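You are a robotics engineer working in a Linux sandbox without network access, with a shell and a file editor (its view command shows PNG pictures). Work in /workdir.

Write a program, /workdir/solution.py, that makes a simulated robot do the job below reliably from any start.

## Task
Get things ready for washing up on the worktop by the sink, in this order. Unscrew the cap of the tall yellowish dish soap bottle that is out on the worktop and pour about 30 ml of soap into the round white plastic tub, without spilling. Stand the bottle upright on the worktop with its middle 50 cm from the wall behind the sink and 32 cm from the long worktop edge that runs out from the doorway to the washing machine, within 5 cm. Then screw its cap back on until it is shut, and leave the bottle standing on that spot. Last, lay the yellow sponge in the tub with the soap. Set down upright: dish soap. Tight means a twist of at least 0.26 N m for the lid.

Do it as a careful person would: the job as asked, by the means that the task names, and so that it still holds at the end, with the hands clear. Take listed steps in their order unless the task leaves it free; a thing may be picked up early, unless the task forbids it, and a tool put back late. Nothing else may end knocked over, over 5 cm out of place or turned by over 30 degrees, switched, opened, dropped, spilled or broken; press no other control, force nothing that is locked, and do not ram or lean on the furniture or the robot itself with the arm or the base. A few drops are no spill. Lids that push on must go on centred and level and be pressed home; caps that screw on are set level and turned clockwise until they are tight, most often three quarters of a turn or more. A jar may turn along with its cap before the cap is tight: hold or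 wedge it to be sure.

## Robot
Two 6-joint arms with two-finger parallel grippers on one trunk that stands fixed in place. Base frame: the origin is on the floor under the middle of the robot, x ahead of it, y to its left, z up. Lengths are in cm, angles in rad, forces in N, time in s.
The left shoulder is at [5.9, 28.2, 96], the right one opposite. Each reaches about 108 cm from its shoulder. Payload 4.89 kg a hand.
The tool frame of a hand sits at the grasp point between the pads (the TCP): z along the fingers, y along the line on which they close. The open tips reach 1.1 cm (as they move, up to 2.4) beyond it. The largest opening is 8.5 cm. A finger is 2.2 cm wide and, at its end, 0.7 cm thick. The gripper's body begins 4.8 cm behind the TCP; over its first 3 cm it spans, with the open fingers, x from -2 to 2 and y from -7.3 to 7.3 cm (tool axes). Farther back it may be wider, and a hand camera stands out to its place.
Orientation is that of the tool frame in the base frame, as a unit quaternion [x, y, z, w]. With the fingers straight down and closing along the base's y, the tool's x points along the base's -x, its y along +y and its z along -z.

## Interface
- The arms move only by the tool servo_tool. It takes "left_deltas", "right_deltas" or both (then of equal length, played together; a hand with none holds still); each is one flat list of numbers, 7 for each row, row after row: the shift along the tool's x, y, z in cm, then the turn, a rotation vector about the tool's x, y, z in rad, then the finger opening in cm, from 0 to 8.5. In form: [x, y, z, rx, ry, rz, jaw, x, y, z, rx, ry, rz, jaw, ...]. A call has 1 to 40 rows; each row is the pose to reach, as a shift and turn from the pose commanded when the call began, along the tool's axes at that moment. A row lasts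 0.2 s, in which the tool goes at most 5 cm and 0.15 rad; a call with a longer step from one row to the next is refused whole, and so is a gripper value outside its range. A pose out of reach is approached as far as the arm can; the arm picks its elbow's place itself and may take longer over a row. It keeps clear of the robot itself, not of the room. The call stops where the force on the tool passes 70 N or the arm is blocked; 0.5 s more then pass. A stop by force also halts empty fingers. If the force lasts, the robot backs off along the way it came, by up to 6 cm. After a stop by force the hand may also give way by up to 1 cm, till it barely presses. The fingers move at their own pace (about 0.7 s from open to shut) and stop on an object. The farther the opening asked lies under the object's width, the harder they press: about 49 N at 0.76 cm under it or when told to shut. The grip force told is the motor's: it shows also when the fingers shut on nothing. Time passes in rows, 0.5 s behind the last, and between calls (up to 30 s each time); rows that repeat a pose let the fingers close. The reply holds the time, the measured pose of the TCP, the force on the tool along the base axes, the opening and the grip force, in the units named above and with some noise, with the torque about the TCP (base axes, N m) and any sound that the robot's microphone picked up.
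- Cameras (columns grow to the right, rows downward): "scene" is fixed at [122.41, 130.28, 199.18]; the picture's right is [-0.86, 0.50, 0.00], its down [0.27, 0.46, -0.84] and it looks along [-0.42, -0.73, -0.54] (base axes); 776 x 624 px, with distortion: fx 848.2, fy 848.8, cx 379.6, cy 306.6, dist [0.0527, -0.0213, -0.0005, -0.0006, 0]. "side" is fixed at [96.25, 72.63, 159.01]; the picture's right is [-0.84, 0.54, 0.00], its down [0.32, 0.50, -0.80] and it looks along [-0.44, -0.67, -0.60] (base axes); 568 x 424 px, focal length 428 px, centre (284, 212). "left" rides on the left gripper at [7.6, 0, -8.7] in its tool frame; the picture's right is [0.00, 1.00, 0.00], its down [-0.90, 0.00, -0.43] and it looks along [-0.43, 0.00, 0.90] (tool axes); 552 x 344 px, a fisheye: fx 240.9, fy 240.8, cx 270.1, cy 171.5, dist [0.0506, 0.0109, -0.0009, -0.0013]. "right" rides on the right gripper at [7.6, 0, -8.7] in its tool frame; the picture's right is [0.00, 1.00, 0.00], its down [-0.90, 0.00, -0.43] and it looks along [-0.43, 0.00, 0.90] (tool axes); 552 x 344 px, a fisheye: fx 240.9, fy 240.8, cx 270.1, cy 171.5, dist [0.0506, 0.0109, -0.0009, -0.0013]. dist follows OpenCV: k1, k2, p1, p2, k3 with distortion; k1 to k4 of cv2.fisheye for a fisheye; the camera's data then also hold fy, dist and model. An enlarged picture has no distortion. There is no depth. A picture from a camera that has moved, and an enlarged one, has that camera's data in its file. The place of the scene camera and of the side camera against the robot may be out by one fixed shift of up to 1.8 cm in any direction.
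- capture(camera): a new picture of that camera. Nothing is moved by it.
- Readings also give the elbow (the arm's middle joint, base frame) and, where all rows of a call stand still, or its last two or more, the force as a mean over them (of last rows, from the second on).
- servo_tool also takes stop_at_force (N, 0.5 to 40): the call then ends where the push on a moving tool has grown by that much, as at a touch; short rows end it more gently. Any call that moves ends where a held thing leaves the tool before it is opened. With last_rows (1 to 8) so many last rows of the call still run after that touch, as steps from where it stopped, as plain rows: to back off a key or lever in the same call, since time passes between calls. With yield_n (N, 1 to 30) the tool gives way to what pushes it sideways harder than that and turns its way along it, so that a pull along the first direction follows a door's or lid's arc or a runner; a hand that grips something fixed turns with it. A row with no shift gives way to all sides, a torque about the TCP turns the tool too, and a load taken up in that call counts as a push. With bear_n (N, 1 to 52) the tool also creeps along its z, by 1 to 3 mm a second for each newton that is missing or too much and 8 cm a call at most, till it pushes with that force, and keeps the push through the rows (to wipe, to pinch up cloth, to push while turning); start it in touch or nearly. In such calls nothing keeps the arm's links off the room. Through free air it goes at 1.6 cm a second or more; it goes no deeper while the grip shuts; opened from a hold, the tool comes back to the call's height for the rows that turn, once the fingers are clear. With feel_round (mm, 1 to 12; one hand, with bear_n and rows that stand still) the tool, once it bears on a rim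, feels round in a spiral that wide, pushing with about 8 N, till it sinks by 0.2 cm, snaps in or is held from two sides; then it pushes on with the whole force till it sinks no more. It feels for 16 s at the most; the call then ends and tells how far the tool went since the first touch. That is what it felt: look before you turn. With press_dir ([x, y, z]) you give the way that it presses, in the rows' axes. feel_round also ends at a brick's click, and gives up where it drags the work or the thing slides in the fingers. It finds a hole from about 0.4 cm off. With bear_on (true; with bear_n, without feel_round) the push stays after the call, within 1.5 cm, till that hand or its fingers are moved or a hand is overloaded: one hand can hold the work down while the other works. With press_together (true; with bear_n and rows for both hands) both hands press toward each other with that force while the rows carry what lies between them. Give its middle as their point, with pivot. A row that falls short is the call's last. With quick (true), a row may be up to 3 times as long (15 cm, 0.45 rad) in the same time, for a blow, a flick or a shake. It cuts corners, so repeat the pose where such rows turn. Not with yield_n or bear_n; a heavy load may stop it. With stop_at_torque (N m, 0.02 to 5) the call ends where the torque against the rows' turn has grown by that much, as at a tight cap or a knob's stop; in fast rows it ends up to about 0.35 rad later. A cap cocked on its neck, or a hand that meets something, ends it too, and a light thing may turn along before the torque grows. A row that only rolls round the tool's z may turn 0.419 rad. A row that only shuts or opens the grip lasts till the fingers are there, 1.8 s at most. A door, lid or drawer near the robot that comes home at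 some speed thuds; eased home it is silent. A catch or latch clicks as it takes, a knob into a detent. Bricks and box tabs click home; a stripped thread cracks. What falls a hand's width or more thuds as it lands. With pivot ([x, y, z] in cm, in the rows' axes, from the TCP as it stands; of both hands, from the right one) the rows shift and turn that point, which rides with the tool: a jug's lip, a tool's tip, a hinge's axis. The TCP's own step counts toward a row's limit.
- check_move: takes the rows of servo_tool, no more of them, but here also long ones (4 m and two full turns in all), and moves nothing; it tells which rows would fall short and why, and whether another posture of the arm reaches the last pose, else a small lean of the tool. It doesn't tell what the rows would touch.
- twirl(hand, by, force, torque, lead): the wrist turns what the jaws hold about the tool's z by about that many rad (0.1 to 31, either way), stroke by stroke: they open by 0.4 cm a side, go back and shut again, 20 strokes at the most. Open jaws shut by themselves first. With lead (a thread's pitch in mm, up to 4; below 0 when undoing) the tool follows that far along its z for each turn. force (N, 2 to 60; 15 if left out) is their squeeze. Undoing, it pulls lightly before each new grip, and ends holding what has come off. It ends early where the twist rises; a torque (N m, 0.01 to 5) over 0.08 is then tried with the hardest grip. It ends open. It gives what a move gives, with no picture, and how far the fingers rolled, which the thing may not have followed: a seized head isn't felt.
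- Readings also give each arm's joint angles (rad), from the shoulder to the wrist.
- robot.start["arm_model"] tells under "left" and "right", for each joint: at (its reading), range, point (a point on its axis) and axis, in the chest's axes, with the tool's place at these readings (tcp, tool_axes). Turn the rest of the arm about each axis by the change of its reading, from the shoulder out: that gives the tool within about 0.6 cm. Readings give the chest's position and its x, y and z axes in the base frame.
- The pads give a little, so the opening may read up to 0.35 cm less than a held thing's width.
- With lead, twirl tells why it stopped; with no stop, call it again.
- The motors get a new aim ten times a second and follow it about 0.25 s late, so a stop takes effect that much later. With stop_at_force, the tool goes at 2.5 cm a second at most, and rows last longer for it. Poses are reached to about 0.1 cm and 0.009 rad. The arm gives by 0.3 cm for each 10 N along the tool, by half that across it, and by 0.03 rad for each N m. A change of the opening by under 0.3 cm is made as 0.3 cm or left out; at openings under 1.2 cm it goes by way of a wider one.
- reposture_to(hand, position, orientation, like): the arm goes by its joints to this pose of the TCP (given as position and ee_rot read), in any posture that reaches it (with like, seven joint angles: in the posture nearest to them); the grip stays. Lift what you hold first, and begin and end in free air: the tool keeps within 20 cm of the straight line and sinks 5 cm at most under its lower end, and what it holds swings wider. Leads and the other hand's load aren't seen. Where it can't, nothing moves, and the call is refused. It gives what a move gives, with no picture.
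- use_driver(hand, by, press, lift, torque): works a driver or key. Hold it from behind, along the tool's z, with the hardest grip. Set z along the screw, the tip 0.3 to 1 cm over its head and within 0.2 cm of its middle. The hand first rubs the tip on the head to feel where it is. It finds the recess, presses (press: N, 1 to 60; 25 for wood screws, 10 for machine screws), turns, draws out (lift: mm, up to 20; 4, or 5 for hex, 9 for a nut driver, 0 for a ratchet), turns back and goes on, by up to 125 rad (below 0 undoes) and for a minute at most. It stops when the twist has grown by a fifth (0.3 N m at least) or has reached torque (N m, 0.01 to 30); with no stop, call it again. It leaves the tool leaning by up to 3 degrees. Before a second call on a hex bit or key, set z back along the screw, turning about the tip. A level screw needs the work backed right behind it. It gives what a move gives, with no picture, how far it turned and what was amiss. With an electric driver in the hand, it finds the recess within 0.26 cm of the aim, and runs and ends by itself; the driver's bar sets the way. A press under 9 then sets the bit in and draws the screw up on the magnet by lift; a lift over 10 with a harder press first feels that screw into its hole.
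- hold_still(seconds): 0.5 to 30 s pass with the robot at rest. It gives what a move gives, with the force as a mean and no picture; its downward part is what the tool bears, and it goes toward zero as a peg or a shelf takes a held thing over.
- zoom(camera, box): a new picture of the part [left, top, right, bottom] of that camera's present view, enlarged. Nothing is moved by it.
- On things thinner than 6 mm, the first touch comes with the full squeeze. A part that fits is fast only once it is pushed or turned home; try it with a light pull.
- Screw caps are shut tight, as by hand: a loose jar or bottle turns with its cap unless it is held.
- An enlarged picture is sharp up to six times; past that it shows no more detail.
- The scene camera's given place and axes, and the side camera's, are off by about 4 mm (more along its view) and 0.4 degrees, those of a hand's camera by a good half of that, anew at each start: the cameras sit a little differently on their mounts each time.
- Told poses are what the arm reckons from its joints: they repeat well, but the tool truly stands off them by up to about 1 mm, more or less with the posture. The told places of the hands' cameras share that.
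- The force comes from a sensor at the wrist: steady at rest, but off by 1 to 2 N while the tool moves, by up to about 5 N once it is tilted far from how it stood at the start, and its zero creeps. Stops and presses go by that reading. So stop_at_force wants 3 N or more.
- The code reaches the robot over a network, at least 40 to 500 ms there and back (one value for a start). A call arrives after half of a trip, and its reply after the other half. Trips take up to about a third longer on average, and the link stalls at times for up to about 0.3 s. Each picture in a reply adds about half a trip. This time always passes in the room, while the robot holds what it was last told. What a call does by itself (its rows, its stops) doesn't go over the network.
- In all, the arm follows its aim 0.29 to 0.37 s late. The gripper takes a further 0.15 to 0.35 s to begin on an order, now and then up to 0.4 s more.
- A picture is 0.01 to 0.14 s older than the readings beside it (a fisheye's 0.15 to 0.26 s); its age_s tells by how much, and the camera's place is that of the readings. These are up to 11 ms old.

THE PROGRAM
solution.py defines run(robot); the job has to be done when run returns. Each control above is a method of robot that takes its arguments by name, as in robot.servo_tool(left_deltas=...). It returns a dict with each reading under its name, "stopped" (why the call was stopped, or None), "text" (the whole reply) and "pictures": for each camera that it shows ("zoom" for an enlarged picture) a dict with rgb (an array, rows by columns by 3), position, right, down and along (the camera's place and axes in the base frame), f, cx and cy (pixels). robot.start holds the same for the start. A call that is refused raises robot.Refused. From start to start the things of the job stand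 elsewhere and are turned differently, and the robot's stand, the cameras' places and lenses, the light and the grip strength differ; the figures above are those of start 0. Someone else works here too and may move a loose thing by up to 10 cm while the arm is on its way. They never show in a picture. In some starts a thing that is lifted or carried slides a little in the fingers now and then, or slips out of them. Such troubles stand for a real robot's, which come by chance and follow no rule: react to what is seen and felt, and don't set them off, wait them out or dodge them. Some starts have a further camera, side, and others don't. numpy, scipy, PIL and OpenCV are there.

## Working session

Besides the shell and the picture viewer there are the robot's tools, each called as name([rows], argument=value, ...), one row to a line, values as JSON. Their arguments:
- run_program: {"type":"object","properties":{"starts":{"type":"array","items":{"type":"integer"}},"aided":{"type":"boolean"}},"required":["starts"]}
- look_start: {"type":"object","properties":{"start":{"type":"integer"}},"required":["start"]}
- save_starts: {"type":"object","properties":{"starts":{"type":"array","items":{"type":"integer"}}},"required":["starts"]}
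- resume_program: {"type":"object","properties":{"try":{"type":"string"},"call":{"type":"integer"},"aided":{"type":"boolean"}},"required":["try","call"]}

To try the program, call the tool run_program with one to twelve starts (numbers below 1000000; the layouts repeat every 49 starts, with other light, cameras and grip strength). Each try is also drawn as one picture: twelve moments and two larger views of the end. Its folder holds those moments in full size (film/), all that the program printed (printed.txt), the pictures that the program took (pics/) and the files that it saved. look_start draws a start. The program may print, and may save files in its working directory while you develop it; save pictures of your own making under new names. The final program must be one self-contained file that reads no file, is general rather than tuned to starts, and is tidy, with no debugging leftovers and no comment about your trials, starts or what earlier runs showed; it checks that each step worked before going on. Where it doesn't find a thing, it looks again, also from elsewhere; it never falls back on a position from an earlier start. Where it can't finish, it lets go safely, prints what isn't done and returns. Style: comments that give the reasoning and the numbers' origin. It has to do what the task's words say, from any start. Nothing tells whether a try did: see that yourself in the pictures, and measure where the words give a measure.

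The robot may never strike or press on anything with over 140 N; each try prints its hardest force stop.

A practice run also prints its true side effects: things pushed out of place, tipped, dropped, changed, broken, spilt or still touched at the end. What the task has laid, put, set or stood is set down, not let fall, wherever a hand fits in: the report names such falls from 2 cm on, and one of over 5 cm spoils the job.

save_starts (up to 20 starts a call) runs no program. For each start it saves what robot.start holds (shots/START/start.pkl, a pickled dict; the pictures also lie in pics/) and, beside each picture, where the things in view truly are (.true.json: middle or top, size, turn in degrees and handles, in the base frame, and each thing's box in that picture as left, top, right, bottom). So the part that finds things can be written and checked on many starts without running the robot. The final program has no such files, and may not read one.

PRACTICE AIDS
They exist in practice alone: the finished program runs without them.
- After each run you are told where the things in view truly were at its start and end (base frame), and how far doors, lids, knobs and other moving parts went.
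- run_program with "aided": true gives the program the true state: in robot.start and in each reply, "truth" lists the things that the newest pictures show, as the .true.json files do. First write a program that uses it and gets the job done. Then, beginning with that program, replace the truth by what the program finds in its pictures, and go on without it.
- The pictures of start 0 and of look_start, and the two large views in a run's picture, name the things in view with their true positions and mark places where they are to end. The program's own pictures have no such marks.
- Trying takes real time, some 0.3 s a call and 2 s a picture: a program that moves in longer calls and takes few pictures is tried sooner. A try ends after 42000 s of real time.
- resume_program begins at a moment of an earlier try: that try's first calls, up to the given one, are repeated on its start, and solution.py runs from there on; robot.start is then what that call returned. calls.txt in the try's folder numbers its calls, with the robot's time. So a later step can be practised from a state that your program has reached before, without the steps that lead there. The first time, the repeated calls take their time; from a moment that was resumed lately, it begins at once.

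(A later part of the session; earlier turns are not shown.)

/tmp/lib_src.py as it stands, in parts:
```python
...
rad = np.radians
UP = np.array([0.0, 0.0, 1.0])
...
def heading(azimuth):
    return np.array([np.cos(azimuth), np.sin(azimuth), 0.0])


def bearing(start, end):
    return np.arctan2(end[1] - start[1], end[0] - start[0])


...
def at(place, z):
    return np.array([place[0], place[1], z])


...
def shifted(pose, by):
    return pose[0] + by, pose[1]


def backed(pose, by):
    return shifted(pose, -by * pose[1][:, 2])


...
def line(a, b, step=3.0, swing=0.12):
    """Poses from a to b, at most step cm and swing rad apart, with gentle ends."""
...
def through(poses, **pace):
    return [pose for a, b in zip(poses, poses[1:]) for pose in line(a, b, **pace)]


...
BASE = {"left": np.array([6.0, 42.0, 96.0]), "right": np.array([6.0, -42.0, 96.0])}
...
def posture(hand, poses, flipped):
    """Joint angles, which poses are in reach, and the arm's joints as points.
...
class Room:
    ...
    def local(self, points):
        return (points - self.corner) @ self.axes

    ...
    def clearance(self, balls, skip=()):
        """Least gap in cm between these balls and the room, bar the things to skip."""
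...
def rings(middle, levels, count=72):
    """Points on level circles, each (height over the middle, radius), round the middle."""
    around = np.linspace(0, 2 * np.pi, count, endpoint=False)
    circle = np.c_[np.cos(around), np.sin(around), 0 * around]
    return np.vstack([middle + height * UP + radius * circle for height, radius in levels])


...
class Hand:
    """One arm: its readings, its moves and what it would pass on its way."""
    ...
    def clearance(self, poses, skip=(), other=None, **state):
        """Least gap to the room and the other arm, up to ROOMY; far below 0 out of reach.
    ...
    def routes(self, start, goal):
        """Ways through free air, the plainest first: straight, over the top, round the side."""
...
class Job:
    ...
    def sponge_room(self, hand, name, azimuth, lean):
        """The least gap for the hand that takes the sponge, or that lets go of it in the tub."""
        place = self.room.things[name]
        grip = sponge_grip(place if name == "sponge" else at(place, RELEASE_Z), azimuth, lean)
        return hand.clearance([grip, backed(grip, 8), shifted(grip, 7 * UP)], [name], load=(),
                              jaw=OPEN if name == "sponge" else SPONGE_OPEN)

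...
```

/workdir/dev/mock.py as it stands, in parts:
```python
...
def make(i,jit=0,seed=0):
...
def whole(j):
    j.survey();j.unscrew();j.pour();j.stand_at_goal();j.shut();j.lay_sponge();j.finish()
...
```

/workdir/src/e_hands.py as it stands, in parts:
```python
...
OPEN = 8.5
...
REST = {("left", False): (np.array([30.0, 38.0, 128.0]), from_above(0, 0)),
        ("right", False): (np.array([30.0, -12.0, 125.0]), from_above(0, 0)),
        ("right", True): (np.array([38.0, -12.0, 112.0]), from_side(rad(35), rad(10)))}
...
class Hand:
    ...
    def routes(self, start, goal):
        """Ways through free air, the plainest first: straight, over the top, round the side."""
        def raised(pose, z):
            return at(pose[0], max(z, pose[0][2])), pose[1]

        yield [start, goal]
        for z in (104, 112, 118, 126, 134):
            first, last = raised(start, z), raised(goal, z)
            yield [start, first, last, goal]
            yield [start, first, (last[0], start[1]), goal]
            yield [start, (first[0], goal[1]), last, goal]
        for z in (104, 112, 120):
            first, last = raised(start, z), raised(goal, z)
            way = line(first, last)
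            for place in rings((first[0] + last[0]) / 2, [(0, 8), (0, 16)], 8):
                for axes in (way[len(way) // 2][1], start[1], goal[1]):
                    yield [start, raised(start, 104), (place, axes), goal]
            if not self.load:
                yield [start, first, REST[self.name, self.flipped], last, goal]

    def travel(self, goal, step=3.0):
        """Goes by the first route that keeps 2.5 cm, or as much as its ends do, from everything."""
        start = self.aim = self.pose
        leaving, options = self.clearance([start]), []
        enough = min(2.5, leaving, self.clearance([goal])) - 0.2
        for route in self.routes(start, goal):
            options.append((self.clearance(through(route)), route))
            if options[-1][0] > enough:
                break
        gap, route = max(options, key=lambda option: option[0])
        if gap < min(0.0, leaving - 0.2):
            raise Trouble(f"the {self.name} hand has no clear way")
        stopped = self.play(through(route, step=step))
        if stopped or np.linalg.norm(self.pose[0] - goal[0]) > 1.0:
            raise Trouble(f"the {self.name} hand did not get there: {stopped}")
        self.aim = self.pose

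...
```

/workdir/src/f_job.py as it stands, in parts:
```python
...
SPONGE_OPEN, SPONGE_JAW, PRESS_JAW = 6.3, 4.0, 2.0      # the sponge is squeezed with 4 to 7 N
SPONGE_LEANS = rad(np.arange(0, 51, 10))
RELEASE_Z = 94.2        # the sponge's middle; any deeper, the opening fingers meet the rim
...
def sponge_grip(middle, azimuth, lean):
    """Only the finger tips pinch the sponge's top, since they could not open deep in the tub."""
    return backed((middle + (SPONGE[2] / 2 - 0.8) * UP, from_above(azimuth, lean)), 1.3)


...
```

```bash
cd /workdir && cat src/j_sponge.py src/k_end.py; cat dev/mock.py dev/mk.sh dev/make.py dev/h_log.py dev/h_all.py dev/h_resume.py
```

```text
    # ------------------------------------------------------------ the sponge

    def sponge_room(self, hand, name, azimuth, lean):
        """The least gap for the hand that takes the sponge, or that lets go of it in the tub."""
        place = self.room.things[name]
        grip = sponge_grip(place if name == "sponge" else at(place, RELEASE_Z), azimuth, lean)
        return hand.clearance([grip, backed(grip, 8), shifted(grip, 7 * UP)], [name], load=(),
                              jaw=OPEN if name == "sponge" else SPONGE_OPEN)

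    def tub_options(self, hand, leans, azimuth):
        """Options of (azimuth, lean) for the hand in the tub; better the less it leans and turns."""
        around = bearing(BASE[hand.name], self.room.things["tub"]) + rad(np.arange(-90, 91, 15))
        return [(self.sponge_room(hand, "tub", other, lean), 2 * lean + 0.3 * abs(wrap(other - azimuth)),
                 (other, lean)) for lean in leans for other in around]

    def plan_sponge(self, hand):
        """The azimuth and the lean for taking the sponge by its long sides."""
        options = []
        for azimuth in self.room.turns["sponge"] + rad([0, 180]):
            for lean in SPONGE_LEANS:
                taking = self.sponge_room(hand, "sponge", azimuth, lean)
                if taking > 0:
                    options += [(min(taking, gap), cost, (azimuth, lean))
                                for gap, cost, _ in self.tub_options(hand, [lean], azimuth)]
        return best_of(options, "move the sponge")

    def hand_for_sponge(self):
        """The left hand, which is the farther from the door frame, unless it can't reach."""
        try:
            self.plan_sponge(self.left)
        except Trouble:
            self.left.rest()
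            if self.right.flipped:
                self.right.change_wrist(flipped=False)
            return self.right
        self.right.rest()
        return self.left

    def pick_sponge(self, hand):
        """Takes the sponge; returns the hand's azimuth and lean."""
        things = self.room.things
        hand.jaw = OPEN
        for _ in range(TRIES):
            self.hover("sponge", hand, lambda middle: sponge_grip(middle, *self.plan_sponge(hand)))
            middle, (azimuth, lean) = things["sponge"], self.plan_sponge(hand)
            grip = sponge_grip(middle, azimuth, lean)
            hand.travel(backed(grip, 6))
            if not hand.move(grip, step=1.0, stop_at_force=6):
                hand.grip(SPONGE_JAW)
                if hand.reading("grip_force") > 1.5:
                    del things["sponge"]
                    hand.holds = "sponge"
                    hand.load = as_load(hand.pose, [(middle + along * heading(azimuth), 2.7)
                                                    for along in (0, -2.5, 2.5)])
                    hand.shift(2.5 * UP, step=1.0)
                    return azimuth, lean
                hand.grip(OPEN)
            hand.move(backed(hand.aim, 6))
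        raise Trouble("the sponge could not be picked up")

    def put_sponge(self, hand, taken, lean):
        """Lowers the sponge into the tub, level and centred, for it only just fits."""
        def plan():
            return best_of(self.tub_options(hand, [lean], taken), "lay the sponge in the tub")[0]

        self.hover("tub", hand, lambda tub: sponge_grip(at(tub, RELEASE_Z + 2.5), plan(), lean))
        (tcp, tool), tub = hand.pose, self.room.things["tub"]
        azimuth, middle = bearing(tool[:, 0], [0, 0]), tcp + tool @ hand.load[0][:3]
        middle, sag = find_held_sponge(hand.look(), middle, azimuth) or (middle, 0)
        level = turn(heading(azimuth - np.pi / 2), np.clip(sag, -0.2, 0.2))
        hand.move(shifted(turned(hand.aim, middle, level), at(tub, TUB_RIM_Z + 2.5) - middle), step=1.5)
        self.room.turns["sponge"] = azimuth
        hand.lower(hand.aim[0][2] - sponge_grip(at(tub, RELEASE_Z), azimuth, lean)[0][2], force=8)
        hand.release(SPONGE_OPEN)
        hand.shift(6 * UP, step=1.0)

    def settle_sponge(self, hand):
        """Presses the sponge down, whose corners catch on the tub's sloping wall; tells whether
        it then lies within the tub."""
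        def plan():
            return best_of(self.tub_options(hand, SPONGE_LEANS, length), "reach into the tub")

        length = self.room.turns["sponge"]
        ends = [length, length + np.pi]
        hand.grip(PRESS_JAW)
        for _ in range(4):
            self.hover("tub", hand, lambda tub: sponge_grip(at(tub, RELEASE_Z + 2.5), *plan()))
            view, tub, (azimuth, lean) = hand.look(), self.room.things["tub"], plan()
            # Where the sponge seems to lie at the height of the rim: all within it, if it is down.
            seen = [view.on_level(patch, TUB_RIM_Z) - tub for patch in yellow_patches(view)]
            seen = [points for points in seen if np.linalg.norm(points.mean(axis=0)) < TUB_RIM]
            if not seen or len(seen[0]) < 300:
                return False
            outside = seen[0][np.linalg.norm(seen[0], axis=1) > TUB_RIM + 0.2]
            if not ends and len(outside) < 20:
                return True
            for end in ends or [bearing([0, 0], outside.mean(axis=0))]:
                # Leaning fingers pass the rim 3 cm above their tips, and need 2.2 cm to it.
                spot, slant = 2.6 * heading(end), 3 * np.tan(lean) * heading(azimuth)
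                spot = slant + (spot - slant) * min(1, 3.3 / np.linalg.norm(spot - slant))
                above = backed((tub + spot + 2.5 * UP, from_above(azimuth, lean)), 2.3)
                hand.move(above)
                hand.lower(6.0, force=8)
                hand.move(above, step=1.0)
            ends = []
        return False

    def lay_sponge(self):
        for _ in range(TRIES):
            self.search("sponge", "tub")
            hand = self.hand_for_sponge()
            try:
                self.put_sponge(hand, *self.pick_sponge(hand))
            except Slipped:             # it may have fallen into the tub or beside it
                hand.shift(3 * UP)
            settled = self.settle_sponge(hand)
            hand.rest()
            if settled:
                return
        raise Trouble("the sponge does not stay in the tub")
    # ------------------------------------------------------------ ending

    def let_go(self):
        """Opens the hands and draws them back from the standing bottle."""
        left, right = self.left, self.right
        if left.jaw < CAP_OPEN:
            left.release(CAP_OPEN)
            left.move(backed(left.aim, 6))
        if right.jaw < OPEN:
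            right.release(OPEN)
            right.move(backed(right.aim, 12))
        right.rest()

    def give_up(self):
        """Sets down what the hands hold, as well as that still goes, and lets go."""
        room, failures = self.room, (Trouble, self.robot.Refused)
        with suppress(*failures):
            if self.left.holds == "cap":
                self.put_cap_down(CAP_LEAN)
        with suppress(*failures):
            if self.right.holds == "bottle" and "bottle" not in room.things:
                self.stand_bottle(self.goal_places() + [(place, 4) for place in self.bottle_places()])
        for hand in (self.left, self.right):
            with suppress(*failures):
                if hand.holds and hand.holds not in room.things:
                    hand.lower(hand.pose[0][2] - WORKTOP)
        with suppress(*failures):
            self.let_go()
            self.left.rest()

    def finish(self):
        self.keep_bottle()
        self.left.rest()


def run(robot):
    job = Job(robot)
    steps = [("find the things", job.survey),
             ("unscrew the cap", job.unscrew),
             ("pour 30 ml of soap", job.pour),
             ("stand the bottle on its spot", job.stand_at_goal),
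             ("screw the cap on", job.shut),
             ("lay the sponge in the tub", job.lay_sponge),
             ("check the bottle's spot", job.finish)]
    for number, (_, step) in enumerate(steps):
        try:
            step()
        except (Trouble, robot.Refused) as trouble:
            if job.room:
                job.give_up()
            print(f"Stopped, since {trouble}. Not done:", ", ".join(name for name, _ in steps[number:]))
            return
    print(f"Done, with {job.poured:.0f} ml poured.")
"""kinematic mock: runs the job's planning with true places, no pictures"""
import sys; sys.path.insert(0,'/workdir/dev')
import lib; from lib import *
import geo, traceback, time
def stack(): return [f.name for f in traceback.extract_stack() if 'lib_src' in f.filename and f.name not in('play','call','move','shift')]
class Mock:
    Refused=RuntimeError
    def __init__(s,i):
        s.start,s.th,s.o=geo.load(i);s.t=0
        s.P={h:(np.array(s.start[h+'_position']),Rotation.from_quat(s.start[h+'_ee_rot']).as_matrix()) for h in('left','right')}
        s.fl={'left':False,'right':False};s.w={'left':8.5,'right':8.5};s.gap=9;s.where=None;s.k=0;s.level=10.;s.notes=[]
    def rep(s,stopped=None):
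        r={'stopped':stopped,'time':s.t}
        for h in s.P:
            j,ok,_=posture(h,[s.P[h]],s.fl[h])
            r.update({h+'_position':s.P[h][0],h+'_ee_rot':Rotation.from_matrix(s.P[h][1]).as_quat(),h+'_joint angles':np.insert(j[0],2,0),h+'_force':np.zeros(3),h+'_torque':np.zeros(3),h+'_grip_force':6,h+'_gripper_width':{2.0:3.15,3.3:4.22}.get(s.w[h],s.w[h])})
        return r
    def servo_tool(s,left_deltas=None,right_deltas=None,**k):
        h='left' if left_deltas else 'right';rows=np.reshape(left_deltas or right_deltas,(-1,7));p,R=s.P[h]
        ps=[(p+R@r[:3],R@Rotation.from_rotvec(r[3:6]).as_matrix()) for r in rows]
        for a,b in zip([(p,R)]+ps,ps):
            assert np.linalg.norm(a[0]-b[0])<=5 and Rotation.from_matrix(a[1].T@b[1]).magnitude()<=.15,'step'
        st=stack();stop=None
        if 'lower' in st:
            fl={'stand_bottle':GRIP_Z,'carry_by_cap':113.05,'seat_cap':113.3}.get(st[-2],ps[-1][0][2]+(.7 if 'put_cap_down' in st else -1))
            ps=[q for q in ps if q[0][2]>fl] or ps[:1];stop='touch'
        hand=getattr(s.job,h);b,ok=hand.balls(ps)
        assert ok.all(),'reach'
        g=Room(s.o,0).clearance(b)
        if g<s.gap and st[-2:]!=['put_cap_down','lower'] and not(g>-1.3 and ('take_cap' in st or 'cap' in st[-1] or 'put_cap_down' in st)): s.gap=g;s.where=st[:4]
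        s.P[h]=ps[-1];s.w[h]=rows[-1,6];s.t+=.2*len(rows)+.8
        if 'stop_at_torque' in k:
            s.k+=1;stop='torque' if s.k>3 else None
        return s.rep(stop)
    def hold_still(s,seconds): s.t+=seconds;return s.rep()
    def reposture_to(s,hand,position,orientation,like):
        s.P[hand]=(np.array(position),Rotation.from_quat(orientation).as_matrix());s.fl[hand]=like[5]<0;return s.rep()
def make(i,jit=0,seed=0):
    m=Mock(i);j=Job(m);m.job=j;rng=np.random.default_rng(seed*100+i)
    m.true={'bottle':at(m.th['dish soap']['centre'],CAP_Z),'tub':at(m.th['food tub']['centre'],97),'sponge':np.array(m.th['sponge']['centre'])}
    m.turns={'bottle':rad(m.th['dish soap']['yaw']),'sponge':rad(90),'tub':UP,'cap':UP};m.moved=''
    if jit:
        room=Room(m.o,0);m.turns['bottle']=rng.uniform(0,np.pi)
        for _ in range(1000):
            n=rng.choice(list(m.true));p=m.true[n]+heading(rng.uniform(0,7))*rng.uniform(3,jit);r={'bottle':3.7,'tub':6,'sponge':4.5}[n]
            if room.local(p)[0]>r and room.fixture_gaps(at(p,91)[None])[0]>r+.5 and all(apart(p,q)>13 for k,q in m.true.items() if k!=n): break
        m.true[n]=p;m.moved=n
    def note(name,view):
        j.room.things[name]=m.true[name].copy();j.room.turns[name]=m.turns[name];return True
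    j.note=note;j.confirm=lambda n,h:note(n,None)
    lib.find_corner=lambda v:(m.o,0.)
    lib.find_round=lambda v,p,e:(e,np.eye(3))
    lib.find_soap=lambda *a:m.level
    class V:
        def on_level(s,p,z): return np.tile(j.room.things['tub'],(400,1))
    lib.yellow_patches=lambda v:[0]
    lib.find_held_sponge=lambda *a:None
    for h in(j.left,j.right): h.look=lambda *a:V()
    def after(name,g):
        f=getattr(j,name)
        def w(*a):
            r=f(*a);g(r,*a);return r
        setattr(j,name,w)
    def cb(r,b,a,place): m.true['bottle']=at(place,CAP_Z);m.turns['bottle']+=a-b;m.carries+=1
    m.carries=0;after('carry_by_cap',cb)
    def dip(r,az,rows): m.level+=2*(rows+1.8)/20.7
    after('dip',dip)
    def sb(r,*a): m.true['bottle']=j.room.things['bottle']
    after('stand_bottle',sb)
    rel=j.left.release
    def release(jaw):
        if j.left.holds=='cap': m.true['cap']=at(backed(j.left.pose,-1.65)[0],90.8)
        rel(jaw)
    j.left.release=release
    return m,j
def whole(j):
    j.survey();j.unscrew();j.pour();j.stand_at_goal();j.shut();j.lay_sponge();j.finish()
if __name__=='__main__':
    a=list(map(int,sys.argv[1:]))
    for i in range(*a[:3]):
        m,j=make(i,*a[3:]);t=time.time()
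        try:
            whole(j);e=''
        except Exception as x: e=repr(x)+str([f.name for f in traceback.extract_tb(x.__traceback__)][2:])
        print(i,m.moved,m.o[:2],'b',(m.true['bottle']-m.o)[:2],'t',(m.true['tub']-m.o)[:2],m.carries,round(m.gap,1),m.where,round(m.t),round(time.time()-t,1),e,flush=True)
cd /workdir; export OMP_NUM_THREADS=1; python3 dev/mock.py 0 40 2 $@ > /tmp/m0.txt 2>&1 & python3 dev/mock.py 1 40 2 $@ > /tmp/m1.txt 2>&1; wait; sort -n /tmp/m0.txt /tmp/m1.txt
"""python3 dev/make.py [hookfile]: joins src parts to solution.py; with a hook file, a dev build"""
import glob, sys
s='\n\n'.join(open(f).read().rstrip('\n')+'\n' for f in sorted(glob.glob('/workdir/src/?_*.py')))
for h in sys.argv[1:]: s+='\n\n'+open(h).read()
open('/workdir/solution.py','w').write(s)
# ======== dev only ========
import pickle, time
np.set_printoptions(precision=2,suppress=True,linewidth=200)
TR={};LOG=open('log.txt','w')
def log(*a): print(*a,file=LOG,flush=True)
def say(*a): print(*a);log(*a)
class Proxy:
    def __init__(s,robot):
        s.r=robot;s.start=robot.start;s.Refused=robot.Refused;s.n=0;s.t=0;s.views=[];s.see(robot.start,'start',{})
    def see(s,r,name,k):
        s.t=r.get('time',s.t)
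        for t in r.get('truth',[]):
            o=TR.get(t['name']);TR[t['name']]=t
            if o and t['name'] in('food tub','sponge','dish soap','lid') and 'centre' in t and np.linalg.norm(np.array(t['centre'])-o['centre'])>.6: log(f'   ~{t["name"]} now',t['centre'],t.get('yaw'),t.get('tilt'))
        if r.get('pictures') and name!='start':
            s.views.append((s.n,name,{k:TR[k] for k in('food tub','sponge','dish soap','lid') if k in TR}))
        if name in('capture','zoom','start'): return
        ex=[l for l in r['text'].split('\n') if l and not l.startswith(('left_','right_','chest','time','left joints','right joints'))]
        log(f'   #{s.n} {s.t:.1f}',*[f"|{h[0]} {r[h+'_position']} F{r[h+'_force']} T{r[h+'_torque']} w{r[h+'_gripper_width']} g{r[h+'_grip_force']}" for h in('left','right') if h+'_deltas' in k or name!='servo_tool' or r.get('stopped')],[e[:260] for e in ex] or '')
    def __getattr__(s,name):
        def f(**k):
            r=getattr(s.r,name)(**k);s.n+=1;s.see(r,name,k);return r
        return f
NAMES={'bottle':'dish soap','tub':'food tub','sponge':'sponge','cap':'lid'}
_note=Job.note
def note(s,name,view):
    ok=_note(s,name,view);t=TR.get(NAMES[name])
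    log(f'   #{s.robot.n} note',name,*(('err',s.room.things[name]-t['centre']) if t and ok else ()),*((s.room.things[name],np.round(s.room.turns[name],2)) if ok else ['NOT FOUND']));return ok
Job.note=note
def wrapf(name):
    f=globals()[name]
    def g(*a,**k):
        r=f(*a,**k);log('     ',name,'->',*((r[0],np.degrees(r[1][:2,2]).round(1)) if name=='find_round' and r else [r]));return r
    globals()[name]=g
wrapf('find_round');wrapf('find_held_sponge');wrapf('find_soap')
def wrapm(cls,name):
    f=getattr(cls,name)
    def g(s,*a,**k):
        try: r=f(s,*a,**k)
        except Trouble as e: log(f'#{s.robot.n} {s.robot.t:.0f}s {name} !!',e);raise
        log(f'#{s.robot.n} {s.robot.t:.0f}s {name} ->',r);return r
    setattr(cls,name,g)
for n in vars(Job).copy():
    if n not in 'call note confirm spot station_clearance cap_room suits_cap bottle_pose holding tipped peeping plan_cap_grip plan_sponge sponge_room tub_options passing goal_places bottle_places __init__'.split() and callable(getattr(Job,n)): wrapm(Job,n)
def lid():
    l=TR.get('lid',{});b=TR.get('dish soap',{});log('   lid',l.get('centre'),l.get('yaw'),l.get('tilt'),'bottle',b.get('centre'),b.get('yaw'),b.get('tilt'))
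def finish(p): pickle.dump(p.views,open('views.pkl','wb'))
_run=run
def run(robot):
    P=Proxy(robot)
    try: _run(P);lid()
    finally: finish(P)
def resumed(robot, cap=False, bottle=False):
    """a Job at a resumed moment, with the room from the truth"""
    P=Proxy(robot);st=dict(robot.start);st['pictures']={}
    for c in('scene','left','right'): st['pictures'].update(P.capture(camera=c)['pictures'])
    P.start=st;j=Job(P)
    j.room=room=Room(at(TR['sink side worktop']['top'],0)-[26,41,0],0.)
    room.things={'bottle':at(TR['dish soap']['centre'],CAP_Z),'tub':at(TR['food tub']['centre'],97),'sponge':np.array(TR['sponge']['centre'])}
    room.turns={'bottle':rad(TR['dish soap']['yaw']),'tub':UP,'sponge':rad(90),'cap':UP}
    if 'lid' in TR and TR['lid']['centre'][2]<93: room.things['cap']=np.array(TR['lid']['centre'])
    for h in(j.left,j.right):
        h.jaw=float(min(8.5,h.reading('gripper_width')))
        if h.reading('grip_force')>20: h.jaw=CAP_JAW if h is j.left else BODY_JAW
    if j.right.jaw==BODY_JAW:
        r=j.right;tcp,tool=r.pose;place=room.things['bottle'];az=bearing([0,0],tool[:,2])
        j.held=(at(place,RING_Z)-tcp)@tool,tool.T@turn(UP,az);r.holds='bottle'
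        r.load=as_load(r.pose,[(at(place,WORKTOP+h),q) for h,q in((4.5,3.6),(9,3.6),(13,3.6),(17,2.6),(20.5,1.8))])
    return P,j
```

```bash
cd /workdir && cat dev/lib.py dev/geo.py dev/views.py dev/mont.py; python3 dev/mock.py 15 16 1; python3 dev/mock.py 24 25 1
```

```text
"""loads the parts of the program into one namespace"""
import glob, sys
sys.path.insert(0,'/workdir/dev')
_src='\n\n'.join(open(f).read().rstrip('\n')+'\n' for f in sorted(glob.glob('/workdir/src/?_*.py')))
open('/tmp/lib_src.py','w').write(_src)
exec(compile(_src,'/tmp/lib_src.py','exec'))
np.set_printoptions(precision=2,suppress=True,linewidth=170)
import pickle, json, numpy as np, cv2
def load(i):
    s=pickle.load(open(f'/workdir/shots/{i}/start.pkl','rb'))
    th={}
    for c in s['pictures']:
        for t in json.load(open(f'/workdir/shots/{i}/pics/000_{c}.true.json'))['things']: th[t['name']]=t
    W=np.array(th['sink side worktop']['top'][:2]); o=np.r_[W-[26,41],0]
    return s,th,o
def K(p): return np.array([[p['f'],0,p['cx']],[0,p.get('fy',p['f']),p['cy']],[0,0,1.]])
def Rm(p): return np.array([p['right'],p['down'],p['along']],float)
def rays(p,uv):
    uv=np.asarray(uv,float).reshape(-1,1,2)
    if p.get('model')=='fisheye': n=cv2.fisheye.undistortPoints(uv,K(p),np.array(p['dist'],float))
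    elif 'dist' in p: n=cv2.undistortPoints(uv,K(p),np.array(p['dist'],float))
    else: n=cv2.undistortPoints(uv,K(p),None)
    d=np.c_[n.reshape(-1,2),np.ones(len(uv))]@Rm(p)
    return d/np.linalg.norm(d,axis=1,keepdims=True)
def proj(p,X):
    c=(np.asarray(X,float).reshape(-1,3)-p['position'])@Rm(p).T
    if p.get('model')=='fisheye':
        r=np.hypot(c[:,0],c[:,1]);th=np.arctan2(r,c[:,2]);k=p['dist']
        d=th*(1+k[0]*th**2+k[1]*th**4+k[2]*th**6+k[3]*th**8)/np.maximum(r,1e-9)
        return np.c_[p['cx']+p['f']*d*c[:,0],p['cy']+p['fy']*d*c[:,1]]
    return cv2.projectPoints(c,np.zeros(3),np.zeros(3),K(p),np.array(p.get('dist',[0]*5),float))[0].reshape(-1,2)
def tri(obs):
    A=np.zeros((3,3));b=np.zeros(3);L=[]
    for i,cam,uv in obs:
        s,th,o=load(i);p=s['pictures'][cam];d=rays(p,uv)[0];M=np.eye(3)-np.outer(d,d);A+=M;b+=M@(p['position']-o);L.append((M,p['position']-o))
    X=np.linalg.solve(A,b)
    return np.round(X,1),[round(float(np.linalg.norm(M@(X-c))),1) for M,c in L]
def onz(i,cam,uv,z):
    s,th,o=load(i);p=s['pictures'][cam];d=rays(p,uv)[0]
    return np.round(p['position']+d*(z-p['position'][2])/d[2]-o,1)
from PIL import Image
def pic(path):
    p=json.load(open(path.replace('.png','.json')));p={k:(np.array(v) if isinstance(v,list) else v) for k,v in p.items()}
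    p['rgb']=np.array(Image.open(path).convert('RGB'));return p
def ell(c,a,b,yaw,z,n=90):
    t=np.linspace(0,2*np.pi,n);y=np.radians(yaw)
    return np.c_[c[0]+a*np.cos(t)*np.cos(y)-b*np.sin(t)*np.sin(y),c[1]+a*np.cos(t)*np.sin(y)+b*np.sin(t)*np.cos(y),np.full(n,z)]
def draw(im,uv,col=(0,255,255),s=1):
    cv2.polylines(im,[np.round(((uv+.5)*s-.5)*16).astype(np.int32)],False,col,1,cv2.LINE_AA,4)
import pickle, glob, numpy as np
from geo import pic
def views(run):
    """list of (n,name,truth,path)"""
    V=pickle.load(open(f'/workdir/runs/{run}/views.pkl','rb'))
    F=sorted(f for f in glob.glob(f'/workdir/runs/{run}/pics/*.png') if not f.split('/')[-1].startswith('000_'))
    assert len(V)==len(F),(len(V),len(F))
    return [(*v,f) for v,f in zip(V,F)]
import sys
from PIL import Image, ImageDraw
def mont(paths,out,cols,scale=1.0,labels=None):
    ims=[Image.open(p).convert('RGB') if isinstance(p,str) else Image.fromarray(p) for p in paths]
    w=max(i.width for i in ims);h=max(i.height for i in ims)
    w=int(w*scale);h=int(h*scale)
    rows=(len(ims)+cols-1)//cols
    M=Image.new('RGB',(w*cols,h*rows))
    for k,i in enumerate(ims):
        i=i.resize((int(i.width*scale),int(i.height*scale)),Image.LANCZOS)
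        ImageDraw.Draw(i).text((4,4),str(labels[k]) if labels else (paths[k][-40:] if isinstance(paths[k],str) else str(k)),fill=(255,0,255))
        M.paste(i,((k%cols)*w,(k//cols)*h))
    M.save(out)
if __name__=='__main__':
    mont(sys.argv[4:],sys.argv[1],int(sys.argv[2]),float(sys.argv[3]))
15  [ 43. -40.] b [32. 50.] t [34.2 30.6] 0 -0.0 ['lay_sponge', 'pick_sponge'] 257 2.4 Trouble('the left hand has no clear way')['lay_sponge', 'put_sponge', 'hover', 'travel']
24  [ 43. -55.] b [32. 50.] t [ 6.7 48.4] 1 -0.0 ['lay_sponge', 'pick_sponge'] 278 3.2 Trouble('the left hand has no clear way')['lay_sponge', 'put_sponge', 'hover', 'travel']
```

```bash
cd /workdir && cat > /tmp/dbg.py <<'E'
import sys; sys.path.insert(0,'/workdir/dev')
from mock import *
import lib
for i in (15,24):
    m,j=make(i)
    tr=lib.Hand.travel
    def travel(s,goal,step=3.0):
        try: return tr(s,goal,step)
        except Trouble:
            st=s.pose
            print('start',j.room.local(st[0]),st[1][:,2],st[1][:,0],s.clearance([st]),s.clearance([st],load=()));print('goal',j.room.local(goal[0]),goal[1][:,2],goal[1][:,0],s.clearance([goal]),s.clearance([goal],load=()))
            print([round(s.clearance(through(r)),1) for r in s.routes(st,goal)])
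            print(posture(s.name,[st,goal],False)[0])
            raise
    lib.Hand.travel=travel
    try: whole(j)
    except Trouble as e: print(e, j.room.local(m.true['sponge']))
    lib.Hand.travel=tr
E
python3 /tmp/dbg.py
```

```text
start [17.   11.73 97.78] [-0.   -0.17 -0.98] [ 0.    0.98 -0.17] 2.799999999999996 2.799999999999996
goal [ 34.33  31.86 104.89] [-0.02 -0.17 -0.98] [ 0.1   0.98 -0.17] -100.0 -100.0
[-100.0, -100.0, -100.0, -100.0, -100.0, -100.0, -100.0, -100.0, -100.0, -100.0, -100.0, -100.0, -100.0, -100.0, -100.0, -100.0, -100.0, -100.0, -100.0, -100.0, -100.0, -100.0, -100.0, -100.0, -100.0, -100.0, -100.0, -100.0, -100.0, -100.0, -100.0, -100.0, -100.0, -100.0, -100.0, -100.0, -100.0, -100.0, -100.0, -100.0, -100.0, -100.0, -100.0, -100.0, -100.0, -100.0, -100.0, -100.0, -100.0, -100.0, -100.0, -100.0, -100.0, -100.0, -100.0, -100.0, -100.0, -100.0, -100.0, -100.0, -100.0, -100.0, -100.0, -100.0, -100.0, -100.0, -100.0, -100.0, -100.0, -100.0, -100.0, -100.0, -100.0, -100.0, -100.0, -100.0, -100.0, -100.0, -100.0, -100.0, -100.0, -100.0, -100.0, -100.0, -100.0, -100.0, -100.0, -100.0, -100.0, -100.0, -100.0, -100.0, -100.0, -100.0, -100.0, -100.0, -100.0, -100.0, -100.0, -100.0, -100.0, -100.0, -100.0, -100.0, -100.0, -100.0, -100.0, -100.0, -100.0, -100.0, -100.0, -100.0, -100.0, -100.0, -100.0, -100.0, -100.0, -100.0, -100.0, -100.0, -100.0, -100.0, -100.0, -100.0, -100.0, -100.0, -100.0, -100.0, -100.0, -100.0, -100.0, -100.0, -100.0, -100.0, -100.0, -100.0, -100.0, -100.0, -100.0, -100.0, -100.0, -100.0, -100.0, -100.0, -100.0, -100.0, -100.0, -100.0, -100.0, -100.0, -100.0, -100.0, -100.0, -100.0, -100.0, -100.0, -100.0, -100.0, -100.0, -100.0]
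[[ 0.73  0.97  0.58  1.67  1.44 -0.84]
 [ 0.41  1.02  0.29  1.37  1.4  -1.26]]
the left hand has no clear way [17.  11.5 93. ]
start [16.9  12.34 97.5 ] [-0.   -0.64 -0.77] [ 0.    0.77 -0.64] 2.973411761631285 2.973411761631285
goal [  6.95  53.09 103.29] [-0.03 -0.64 -0.77] [ 0.04  0.76 -0.64] 1.5962666587138754 4.0
[np.float64(-0.1), -100.0, -100.0, -100.0, -100.0, -100.0, -100.0, -100.0, -100.0, -100.0, -100.0, -100.0, -100.0, -100.0, -100.0, -100.0, -100.0, -100.0, -100.0, -100.0, -100.0, -100.0, -100.0, -100.0, -100.0, -100.0, -100.0, -100.0, -100.0, -100.0, -100.0, -100.0, -100.0, -100.0, -100.0, -100.0, -100.0, -100.0, -100.0, -100.0, -100.0, -100.0, -100.0, -100.0, -100.0, -100.0, -100.0, -100.0, -100.0, -100.0, -100.0, -100.0, -100.0, -100.0, -100.0, -100.0, -100.0, -100.0, -100.0, -100.0, -100.0, -100.0, -100.0, -100.0, -100.0, -100.0, -100.0, -100.0, -100.0, -100.0, -100.0, -100.0, -100.0, -100.0, -100.0, -100.0, -100.0, -100.0, -100.0, -100.0, -100.0, -100.0, -100.0, -100.0, -100.0, -100.0, -100.0, -100.0, -100.0, -100.0, -100.0, -100.0, -100.0, -100.0, -100.0, -100.0, -100.0, -100.0, -100.0, -100.0, -100.0, -100.0, -100.0, -100.0, -100.0, -100.0, -100.0, -100.0, -100.0, -100.0, -100.0, -100.0, -100.0, -100.0, -100.0, -100.0, -100.0, -100.0, -100.0, -100.0, -100.0, -100.0, -100.0, -100.0, -100.0, -100.0, -100.0, -100.0, -100.0, -100.0, -100.0, -100.0, -100.0, -100.0, -100.0, -100.0, -100.0, -100.0, -100.0, -100.0, -100.0, -100.0, -100.0, -100.0, -100.0, -100.0, -100.0, -100.0, -100.0, -100.0, -100.0, -100.0, -100.0, -100.0, -100.0, -100.0, -100.0, -100.0, -100.0, -100.0]
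[[ 0.75  1.15  0.48  2.15  1.08 -0.68]
 [ 0.31  0.16  1.89  2.26  0.9  -1.24]]
the left hand has no clear way [16.9 11.5 93. ]
```

```bash
cd /workdir && python3 - <<'E'
import re
p='src/e_hands.py';s=open(p).read()
old=s[s.index("        for z in (104, 112, 120):\n            first, last"):s.index("    def travel(self")]
new='''        for z in (104, 112, 120):
            first, last = raised(start, z), raised(goal, z)
            way = line(first, last)
            middle, midway = way[len(way) // 2]
            yield [start, (middle, midway), goal]       # where the start is too far out to rise
            for place in rings(middle, [(0, 8), (0, 16)], 8):
                for axes in (midway, start[1], goal[1]):
                    yield [start, raised(start, 104), (place, axes), goal]
            if not self.load:
                yield [start, first, REST[self.name, self.flipped], last, goal]

'''
s=s.replace(old,new);open(p,'w').write(s)
p='src/j_sponge.py';s=open(p).read()
old=s[s.index("        place = self.room.things[name]\n        grip = sponge_grip"):s.index("    def tub_options")]
new='''        place = self.room.things[name]
        grip = sponge_grip(place if name == "sponge" else at(place, RELEASE_Z), azimuth, lean)
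        poses = [grip, backed(grip, 6), backed(shifted(grip, 3 * UP), 7), shifted(grip, 6 * UP)]
        return hand.clearance(poses, [name], load=(), jaw=OPEN if name == "sponge" else SPONGE_OPEN)

'''
s=s.replace(old,new);open(p,'w').write(s)
E
bash dev/mk.sh
```

```text
0  [ 48. -35.] b [32. 50.] t [16.  38.6] 1 -0.0 ['lay_sponge', 'pick_sponge'] 334 4.3 
1  [ 48. -45.] b [32. 50.] t [19.9 33.6] 1 -0.0 ['lay_sponge', 'pick_sponge'] 325 4.4 
2  [ 53. -45.] b [32. 50.] t [31.7 32.8] 1 -0.0 ['lay_sponge', 'pick_sponge'] 290 3.0 AssertionError('reach')['lay_sponge', 'settle_sponge', 'move', 'play', 'call', 'servo_tool']
3  [ 48. -35.] b [32. 50.] t [11.8 35.5] 1 -0.0 ['lay_sponge', 'pick_sponge'] 327 4.7 
4  [ 53. -45.] b [32. 50.] t [17.9 53.8] 1 -0.0 ['lay_sponge', 'pick_sponge'] 328 3.8 
5  [ 43. -45.] b [32. 50.] t [24.3 35.5] 1 -0.0 ['lay_sponge', 'pick_sponge'] 325 4.9 
6  [ 48. -45.] b [32. 50.] t [11.9 46.7] 0 -0.0 ['lay_sponge', 'pick_sponge'] 306 3.5 
7  [ 43. -40.] b [32. 50.] t [11.4 40.7] 1 -0.0 ['lay_sponge', 'pick_sponge'] 329 5.5 
8  [ 53. -45.] b [32. 50.] t [ 6.7 40.7] 1 -0.0 ['lay_sponge', 'pick_sponge'] 337 3.8 
9  [ 43. -40.] b [32. 50.] t [15.9 32.6] 0 -0.0 ['lay_sponge', 'pick_sponge'] 307 3.7 
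10  [ 48. -40.] b [32. 50.] t [37.1 30. ] 1 -0.0 ['lay_sponge', 'pick_sponge'] 328 4.5 
11  [ 48. -35.] b [32. 50.] t [46.1 44.9] 1 -0.0 ['lay_sponge', 'pick_sponge'] 326 5.9 
12  [ 48. -35.] b [32. 50.] t [18.3 38.9] 1 -0.0 ['lay_sponge', 'pick_sponge'] 329 4.2 
13  [ 53. -45.] b [32. 50.] t [11.5 53.7] 1 -0.0 ['lay_sponge', 'pick_sponge'] 336 4.3 
14  [ 48. -45.] b [32. 50.] t [32.1 35.8] 1 -0.0 ['lay_sponge', 'pick_sponge'] 328 4.4 
15  [ 43. -40.] b [32. 50.] t [34.2 30.6] 0 -0.0 ['lay_sponge', 'pick_sponge'] 315 4.0 
16  [ 53. -35.] b [32. 50.] t [ 7.5 43.3] 1 -0.0 ['lay_sponge', 'pick_sponge'] 331 4.6 
17  [ 43. -40.] b [32. 50.] t [ 6.5 35.1] 1 -0.0 ['lay_sponge', 'pick_sponge'] 333 5.5 
18  [ 48. -45.] b [32. 50.] t [15.1 43.4] 0 -0.0 ['lay_sponge', 'pick_sponge'] 312 3.4 
19  [ 48. -45.] b [32. 50.] t [12.2 52.5] 1 -0.0 ['lay_sponge', 'pick_sponge'] 328 4.5 
20  [ 48. -35.] b [32. 50.] t [39.7 30. ] 1 -0.0 ['lay_sponge', 'pick_sponge'] 335 4.1 
21  [ 48. -45.] b [32. 50.] t [33.  36.8] 1 -0.0 ['lay_sponge', 'pick_sponge'] 328 3.6 
22  [ 48. -40.] b [32. 50.] t [37.9 35.5] 1 -0.0 ['lay_sponge', 'pick_sponge'] 327 4.1 
23  [ 38. -50.] b [32. 50.] t [47.2 27.1] 1 -0.0 ['lay_sponge', 'pick_sponge'] 338 4.5 
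24  [ 43. -55.] b [32. 50.] t [ 6.7 48.4] 1 -0.0 ['lay_sponge', 'pick_sponge'] 336 4.4 
25  [ 53. -40.] b [32. 50.] t [34.7 36.3] 1 -0.0 ['lay_sponge', 'pick_sponge'] 330 3.8 
26  [ 53. -40.] b [32. 50.] t [18.6 45.1] 0 -0.0 ['lay_sponge', 'pick_sponge'] 307 3.3 
27  [ 48. -35.] b [32. 50.] t [ 6.6 52.5] 1 -0.0 ['lay_sponge', 'pick_sponge'] 334 4.0 
28  [ 48. -40.] b [32. 50.] t [18.8 37.4] 1 -0.0 ['lay_sponge', 'pick_sponge'] 328 4.1 
29  [ 53. -40.] b [32. 50.] t [10.9 44. ] 1 -0.0 ['lay_sponge', 'pick_sponge'] 332 3.7 
30  [ 53. -45.] b [32. 50.] t [17.9 38.6] 1 -0.0 ['lay_sponge', 'pick_sponge'] 337 4.6 
31  [ 53. -35.] b [32. 50.] t [11.6 33.3] 1 -0.0 ['lay_sponge', 'pick_sponge'] 337 4.0 
32  [ 48. -40.] b [32. 50.] t [12.2 41.8] 1 -0.0 ['lay_sponge', 'pick_sponge'] 331 4.4 
33  [ 48. -40.] b [32. 50.] t [15.2 33.5] 1 -0.0 ['lay_sponge', 'pick_sponge'] 332 4.2 
34  [ 48. -35.] b [32. 50.] t [18.2 34.7] 1 -0.0 ['lay_sponge', 'pick_sponge'] 331 4.5 
35  [ 48. -45.] b [32. 50.] t [11.1 45.5] 1 -0.0 ['lay_sponge', 'pick_sponge'] 336 3.7 
36  [ 43. -40.] b [32. 50.] t [17.9 52.4] 0 -0.0 ['lay_sponge', 'pick_sponge'] 307 3.6 
37  [ 48. -45.] b [32. 50.] t [17.4 45.7] 1 -0.0 ['lay_sponge', 'pick_sponge'] 330 3.7 
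38  [ 48. -35.] b [32. 50.] t [10.  46.8] 1 -0.0 ['lay_sponge', 'pick_sponge'] 330 4.4 
39  [ 43. -40.] b [32. 50.] t [11.5 36.7] 1 -0.0 ['lay_sponge', 'pick_sponge'] 326 3.8 
```

```bash
cd /workdir && python3 - <<'E'
p='src/j_sponge.py';s=open(p).read()
old=s[s.index("        poses = [grip, backed(grip, 6)"):s.index("        return hand.clearance(poses")]
new='''        poses = [grip, backed(grip, 6), backed(shifted(grip, 3 * UP), 7), shifted(grip, 6 * UP)]
        if name == "tub":       # also over its far side, for pressing
            poses.append(shifted(grip, 5 * UP + 3 * heading(bearing(BASE[hand.name], place))))
'''
s=s.replace(old,new);open(p,'w').write(s)
E
bash dev/mk.sh | grep -E "Trouble|Error"; echo jitter; bash dev/mk.sh 10 1 | grep -E "Trouble|Error"
```

```text
jitter
8 sponge [ 53. -45.] b [32. 50.] t [ 6.7 40.7] 1 6.4 ['survey', 'change_wrist', 'travel'] 273 2.9 Trouble('there is no room to move the sponge')['lay_sponge', 'pick_sponge', 'hover', '<lambda>', 'plan_sponge', 'best_of']
12 sponge [ 48. -35.] b [32. 50.] t [18.3 38.9] 1 2.4 ['unscrew', 'hold_bottle', 'travel'] 267 2.6 Trouble('there is no room to move the sponge')['lay_sponge', 'pick_sponge', 'hover', '<lambda>', 'plan_sponge', 'best_of']
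```

```bash
cd /workdir && cat > /tmp/dbg.py <<'E'
import sys; sys.path.insert(0,'/workdir/dev')
from mock import *
import lib
for i in (8,12):
    m,j=make(i,10,1)
    try: whole(j)
    except Trouble as e:
        print(e, j.room.local(m.true['sponge']), j.room.local(m.true['tub']),j.room.corner)
        for h in (j.left,j.right):
            print(h.name,h.flipped,[[round(j.sponge_room(h,'sponge',az,l),1) for l in SPONGE_LEANS] for az in rad([90,270])])
E
python3 /tmp/dbg.py; for s in 2 3; do bash dev/mk.sh 10 $s | grep -E "Trouble|Error"; done
```

```text
there is no room to move the sponge [20.7  15.51 93.  ] [ 6.7 40.7 97. ] [ 53. -45.   0.]
left False [[-100.0, -100.0, -100.0, -100.0, -100.0, -100.0], [-100.0, -100.0, -100.0, -100.0, np.float64(-0.3), np.float64(-0.3)]]
right False [[np.float64(-3.3), np.float64(-5.0), np.float64(-5.0), np.float64(-5.0), np.float64(-5.0), np.float64(-5.0)], [np.float64(-3.3), np.float64(-1.0), np.float64(-0.4), np.float64(-0.4), np.float64(-0.3), np.float64(-0.3)]]
there is no room to move the sponge [19.4   9.51 93.  ] [18.3 38.9 97. ] [ 48. -35.   0.]
left False [[-100.0, -100.0, -100.0, -100.0, -100.0, -100.0], [-100.0, -100.0, np.float64(-2.8), np.float64(-1.9), np.float64(-1.4), np.float64(-0.7)]]
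right False [[np.float64(-5.0), np.float64(-5.0), np.float64(-5.0), np.float64(-5.0), np.float64(-5.0), np.float64(-5.0)], [np.float64(-5.0), np.float64(-5.0), np.float64(-4.5), np.float64(-4.3), np.float64(-3.0), np.float64(-1.7)]]
3 sponge [ 48. -35.] b [32. 50.] t [11.8 35.5] 1 2.4 ['unscrew', 'hold_bottle', 'travel'] 274 3.1 Trouble('there is no room to move the sponge')['lay_sponge', 'pick_sponge', 'hover', '<lambda>', 'plan_sponge', 'best_of']
22 sponge [ 48. -40.] b [32. 50.] t [37.9 35.5] 0 2.5 ['shut', 'let_go', 'rest', 'travel'] 243 1.8 Trouble('there is no room to move the sponge')['lay_sponge', 'pick_sponge', 'hover', '<lambda>', 'plan_sponge', 'best_of']
35 sponge [ 48. -45.] b [32. 50.] t [11.1 45.5] 1 6.2 ['shut', 'let_go', 'rest', 'travel'] 270 2.9 Trouble('there is no room to move the sponge')['lay_sponge', 'pick_sponge', 'hover', '<lambda>', 'plan_sponge', 'best_of']
3 sponge [ 48. -35.] b [32. 50.] t [11.8 35.5] 1 2.4 ['unscrew', 'hold_bottle', 'travel'] 267 3.1 Trouble('there is no room to move the sponge')['lay_sponge', 'pick_sponge', 'hover', '<lambda>', 'plan_sponge', 'best_of']
18 sponge [ 48. -45.] b [32. 50.] t [15.1 43.4] 1 1.4 ['survey', 'change_wrist', 'travel'] 270 2.8 Trouble('there is no room to move the sponge')['lay_sponge', 'pick_sponge', 'hover', '<lambda>', 'plan_sponge', 'best_of']
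36 sponge [ 43. -40.] b [32. 50.] t [17.9 52.4] 1 1.8 ['survey', 'rest', 'travel'] 268 3.1 Trouble('there is no room to move the sponge')['lay_sponge', 'pick_sponge', 'hover', '<lambda>', 'plan_sponge', 'best_of']
```

```bash
cd /workdir && python3 dev/make.py dev/h_log.py dev/h_all.py && python3 -c "import ast;ast.parse(open('solution.py').read())"
```

```text
(no output)
```

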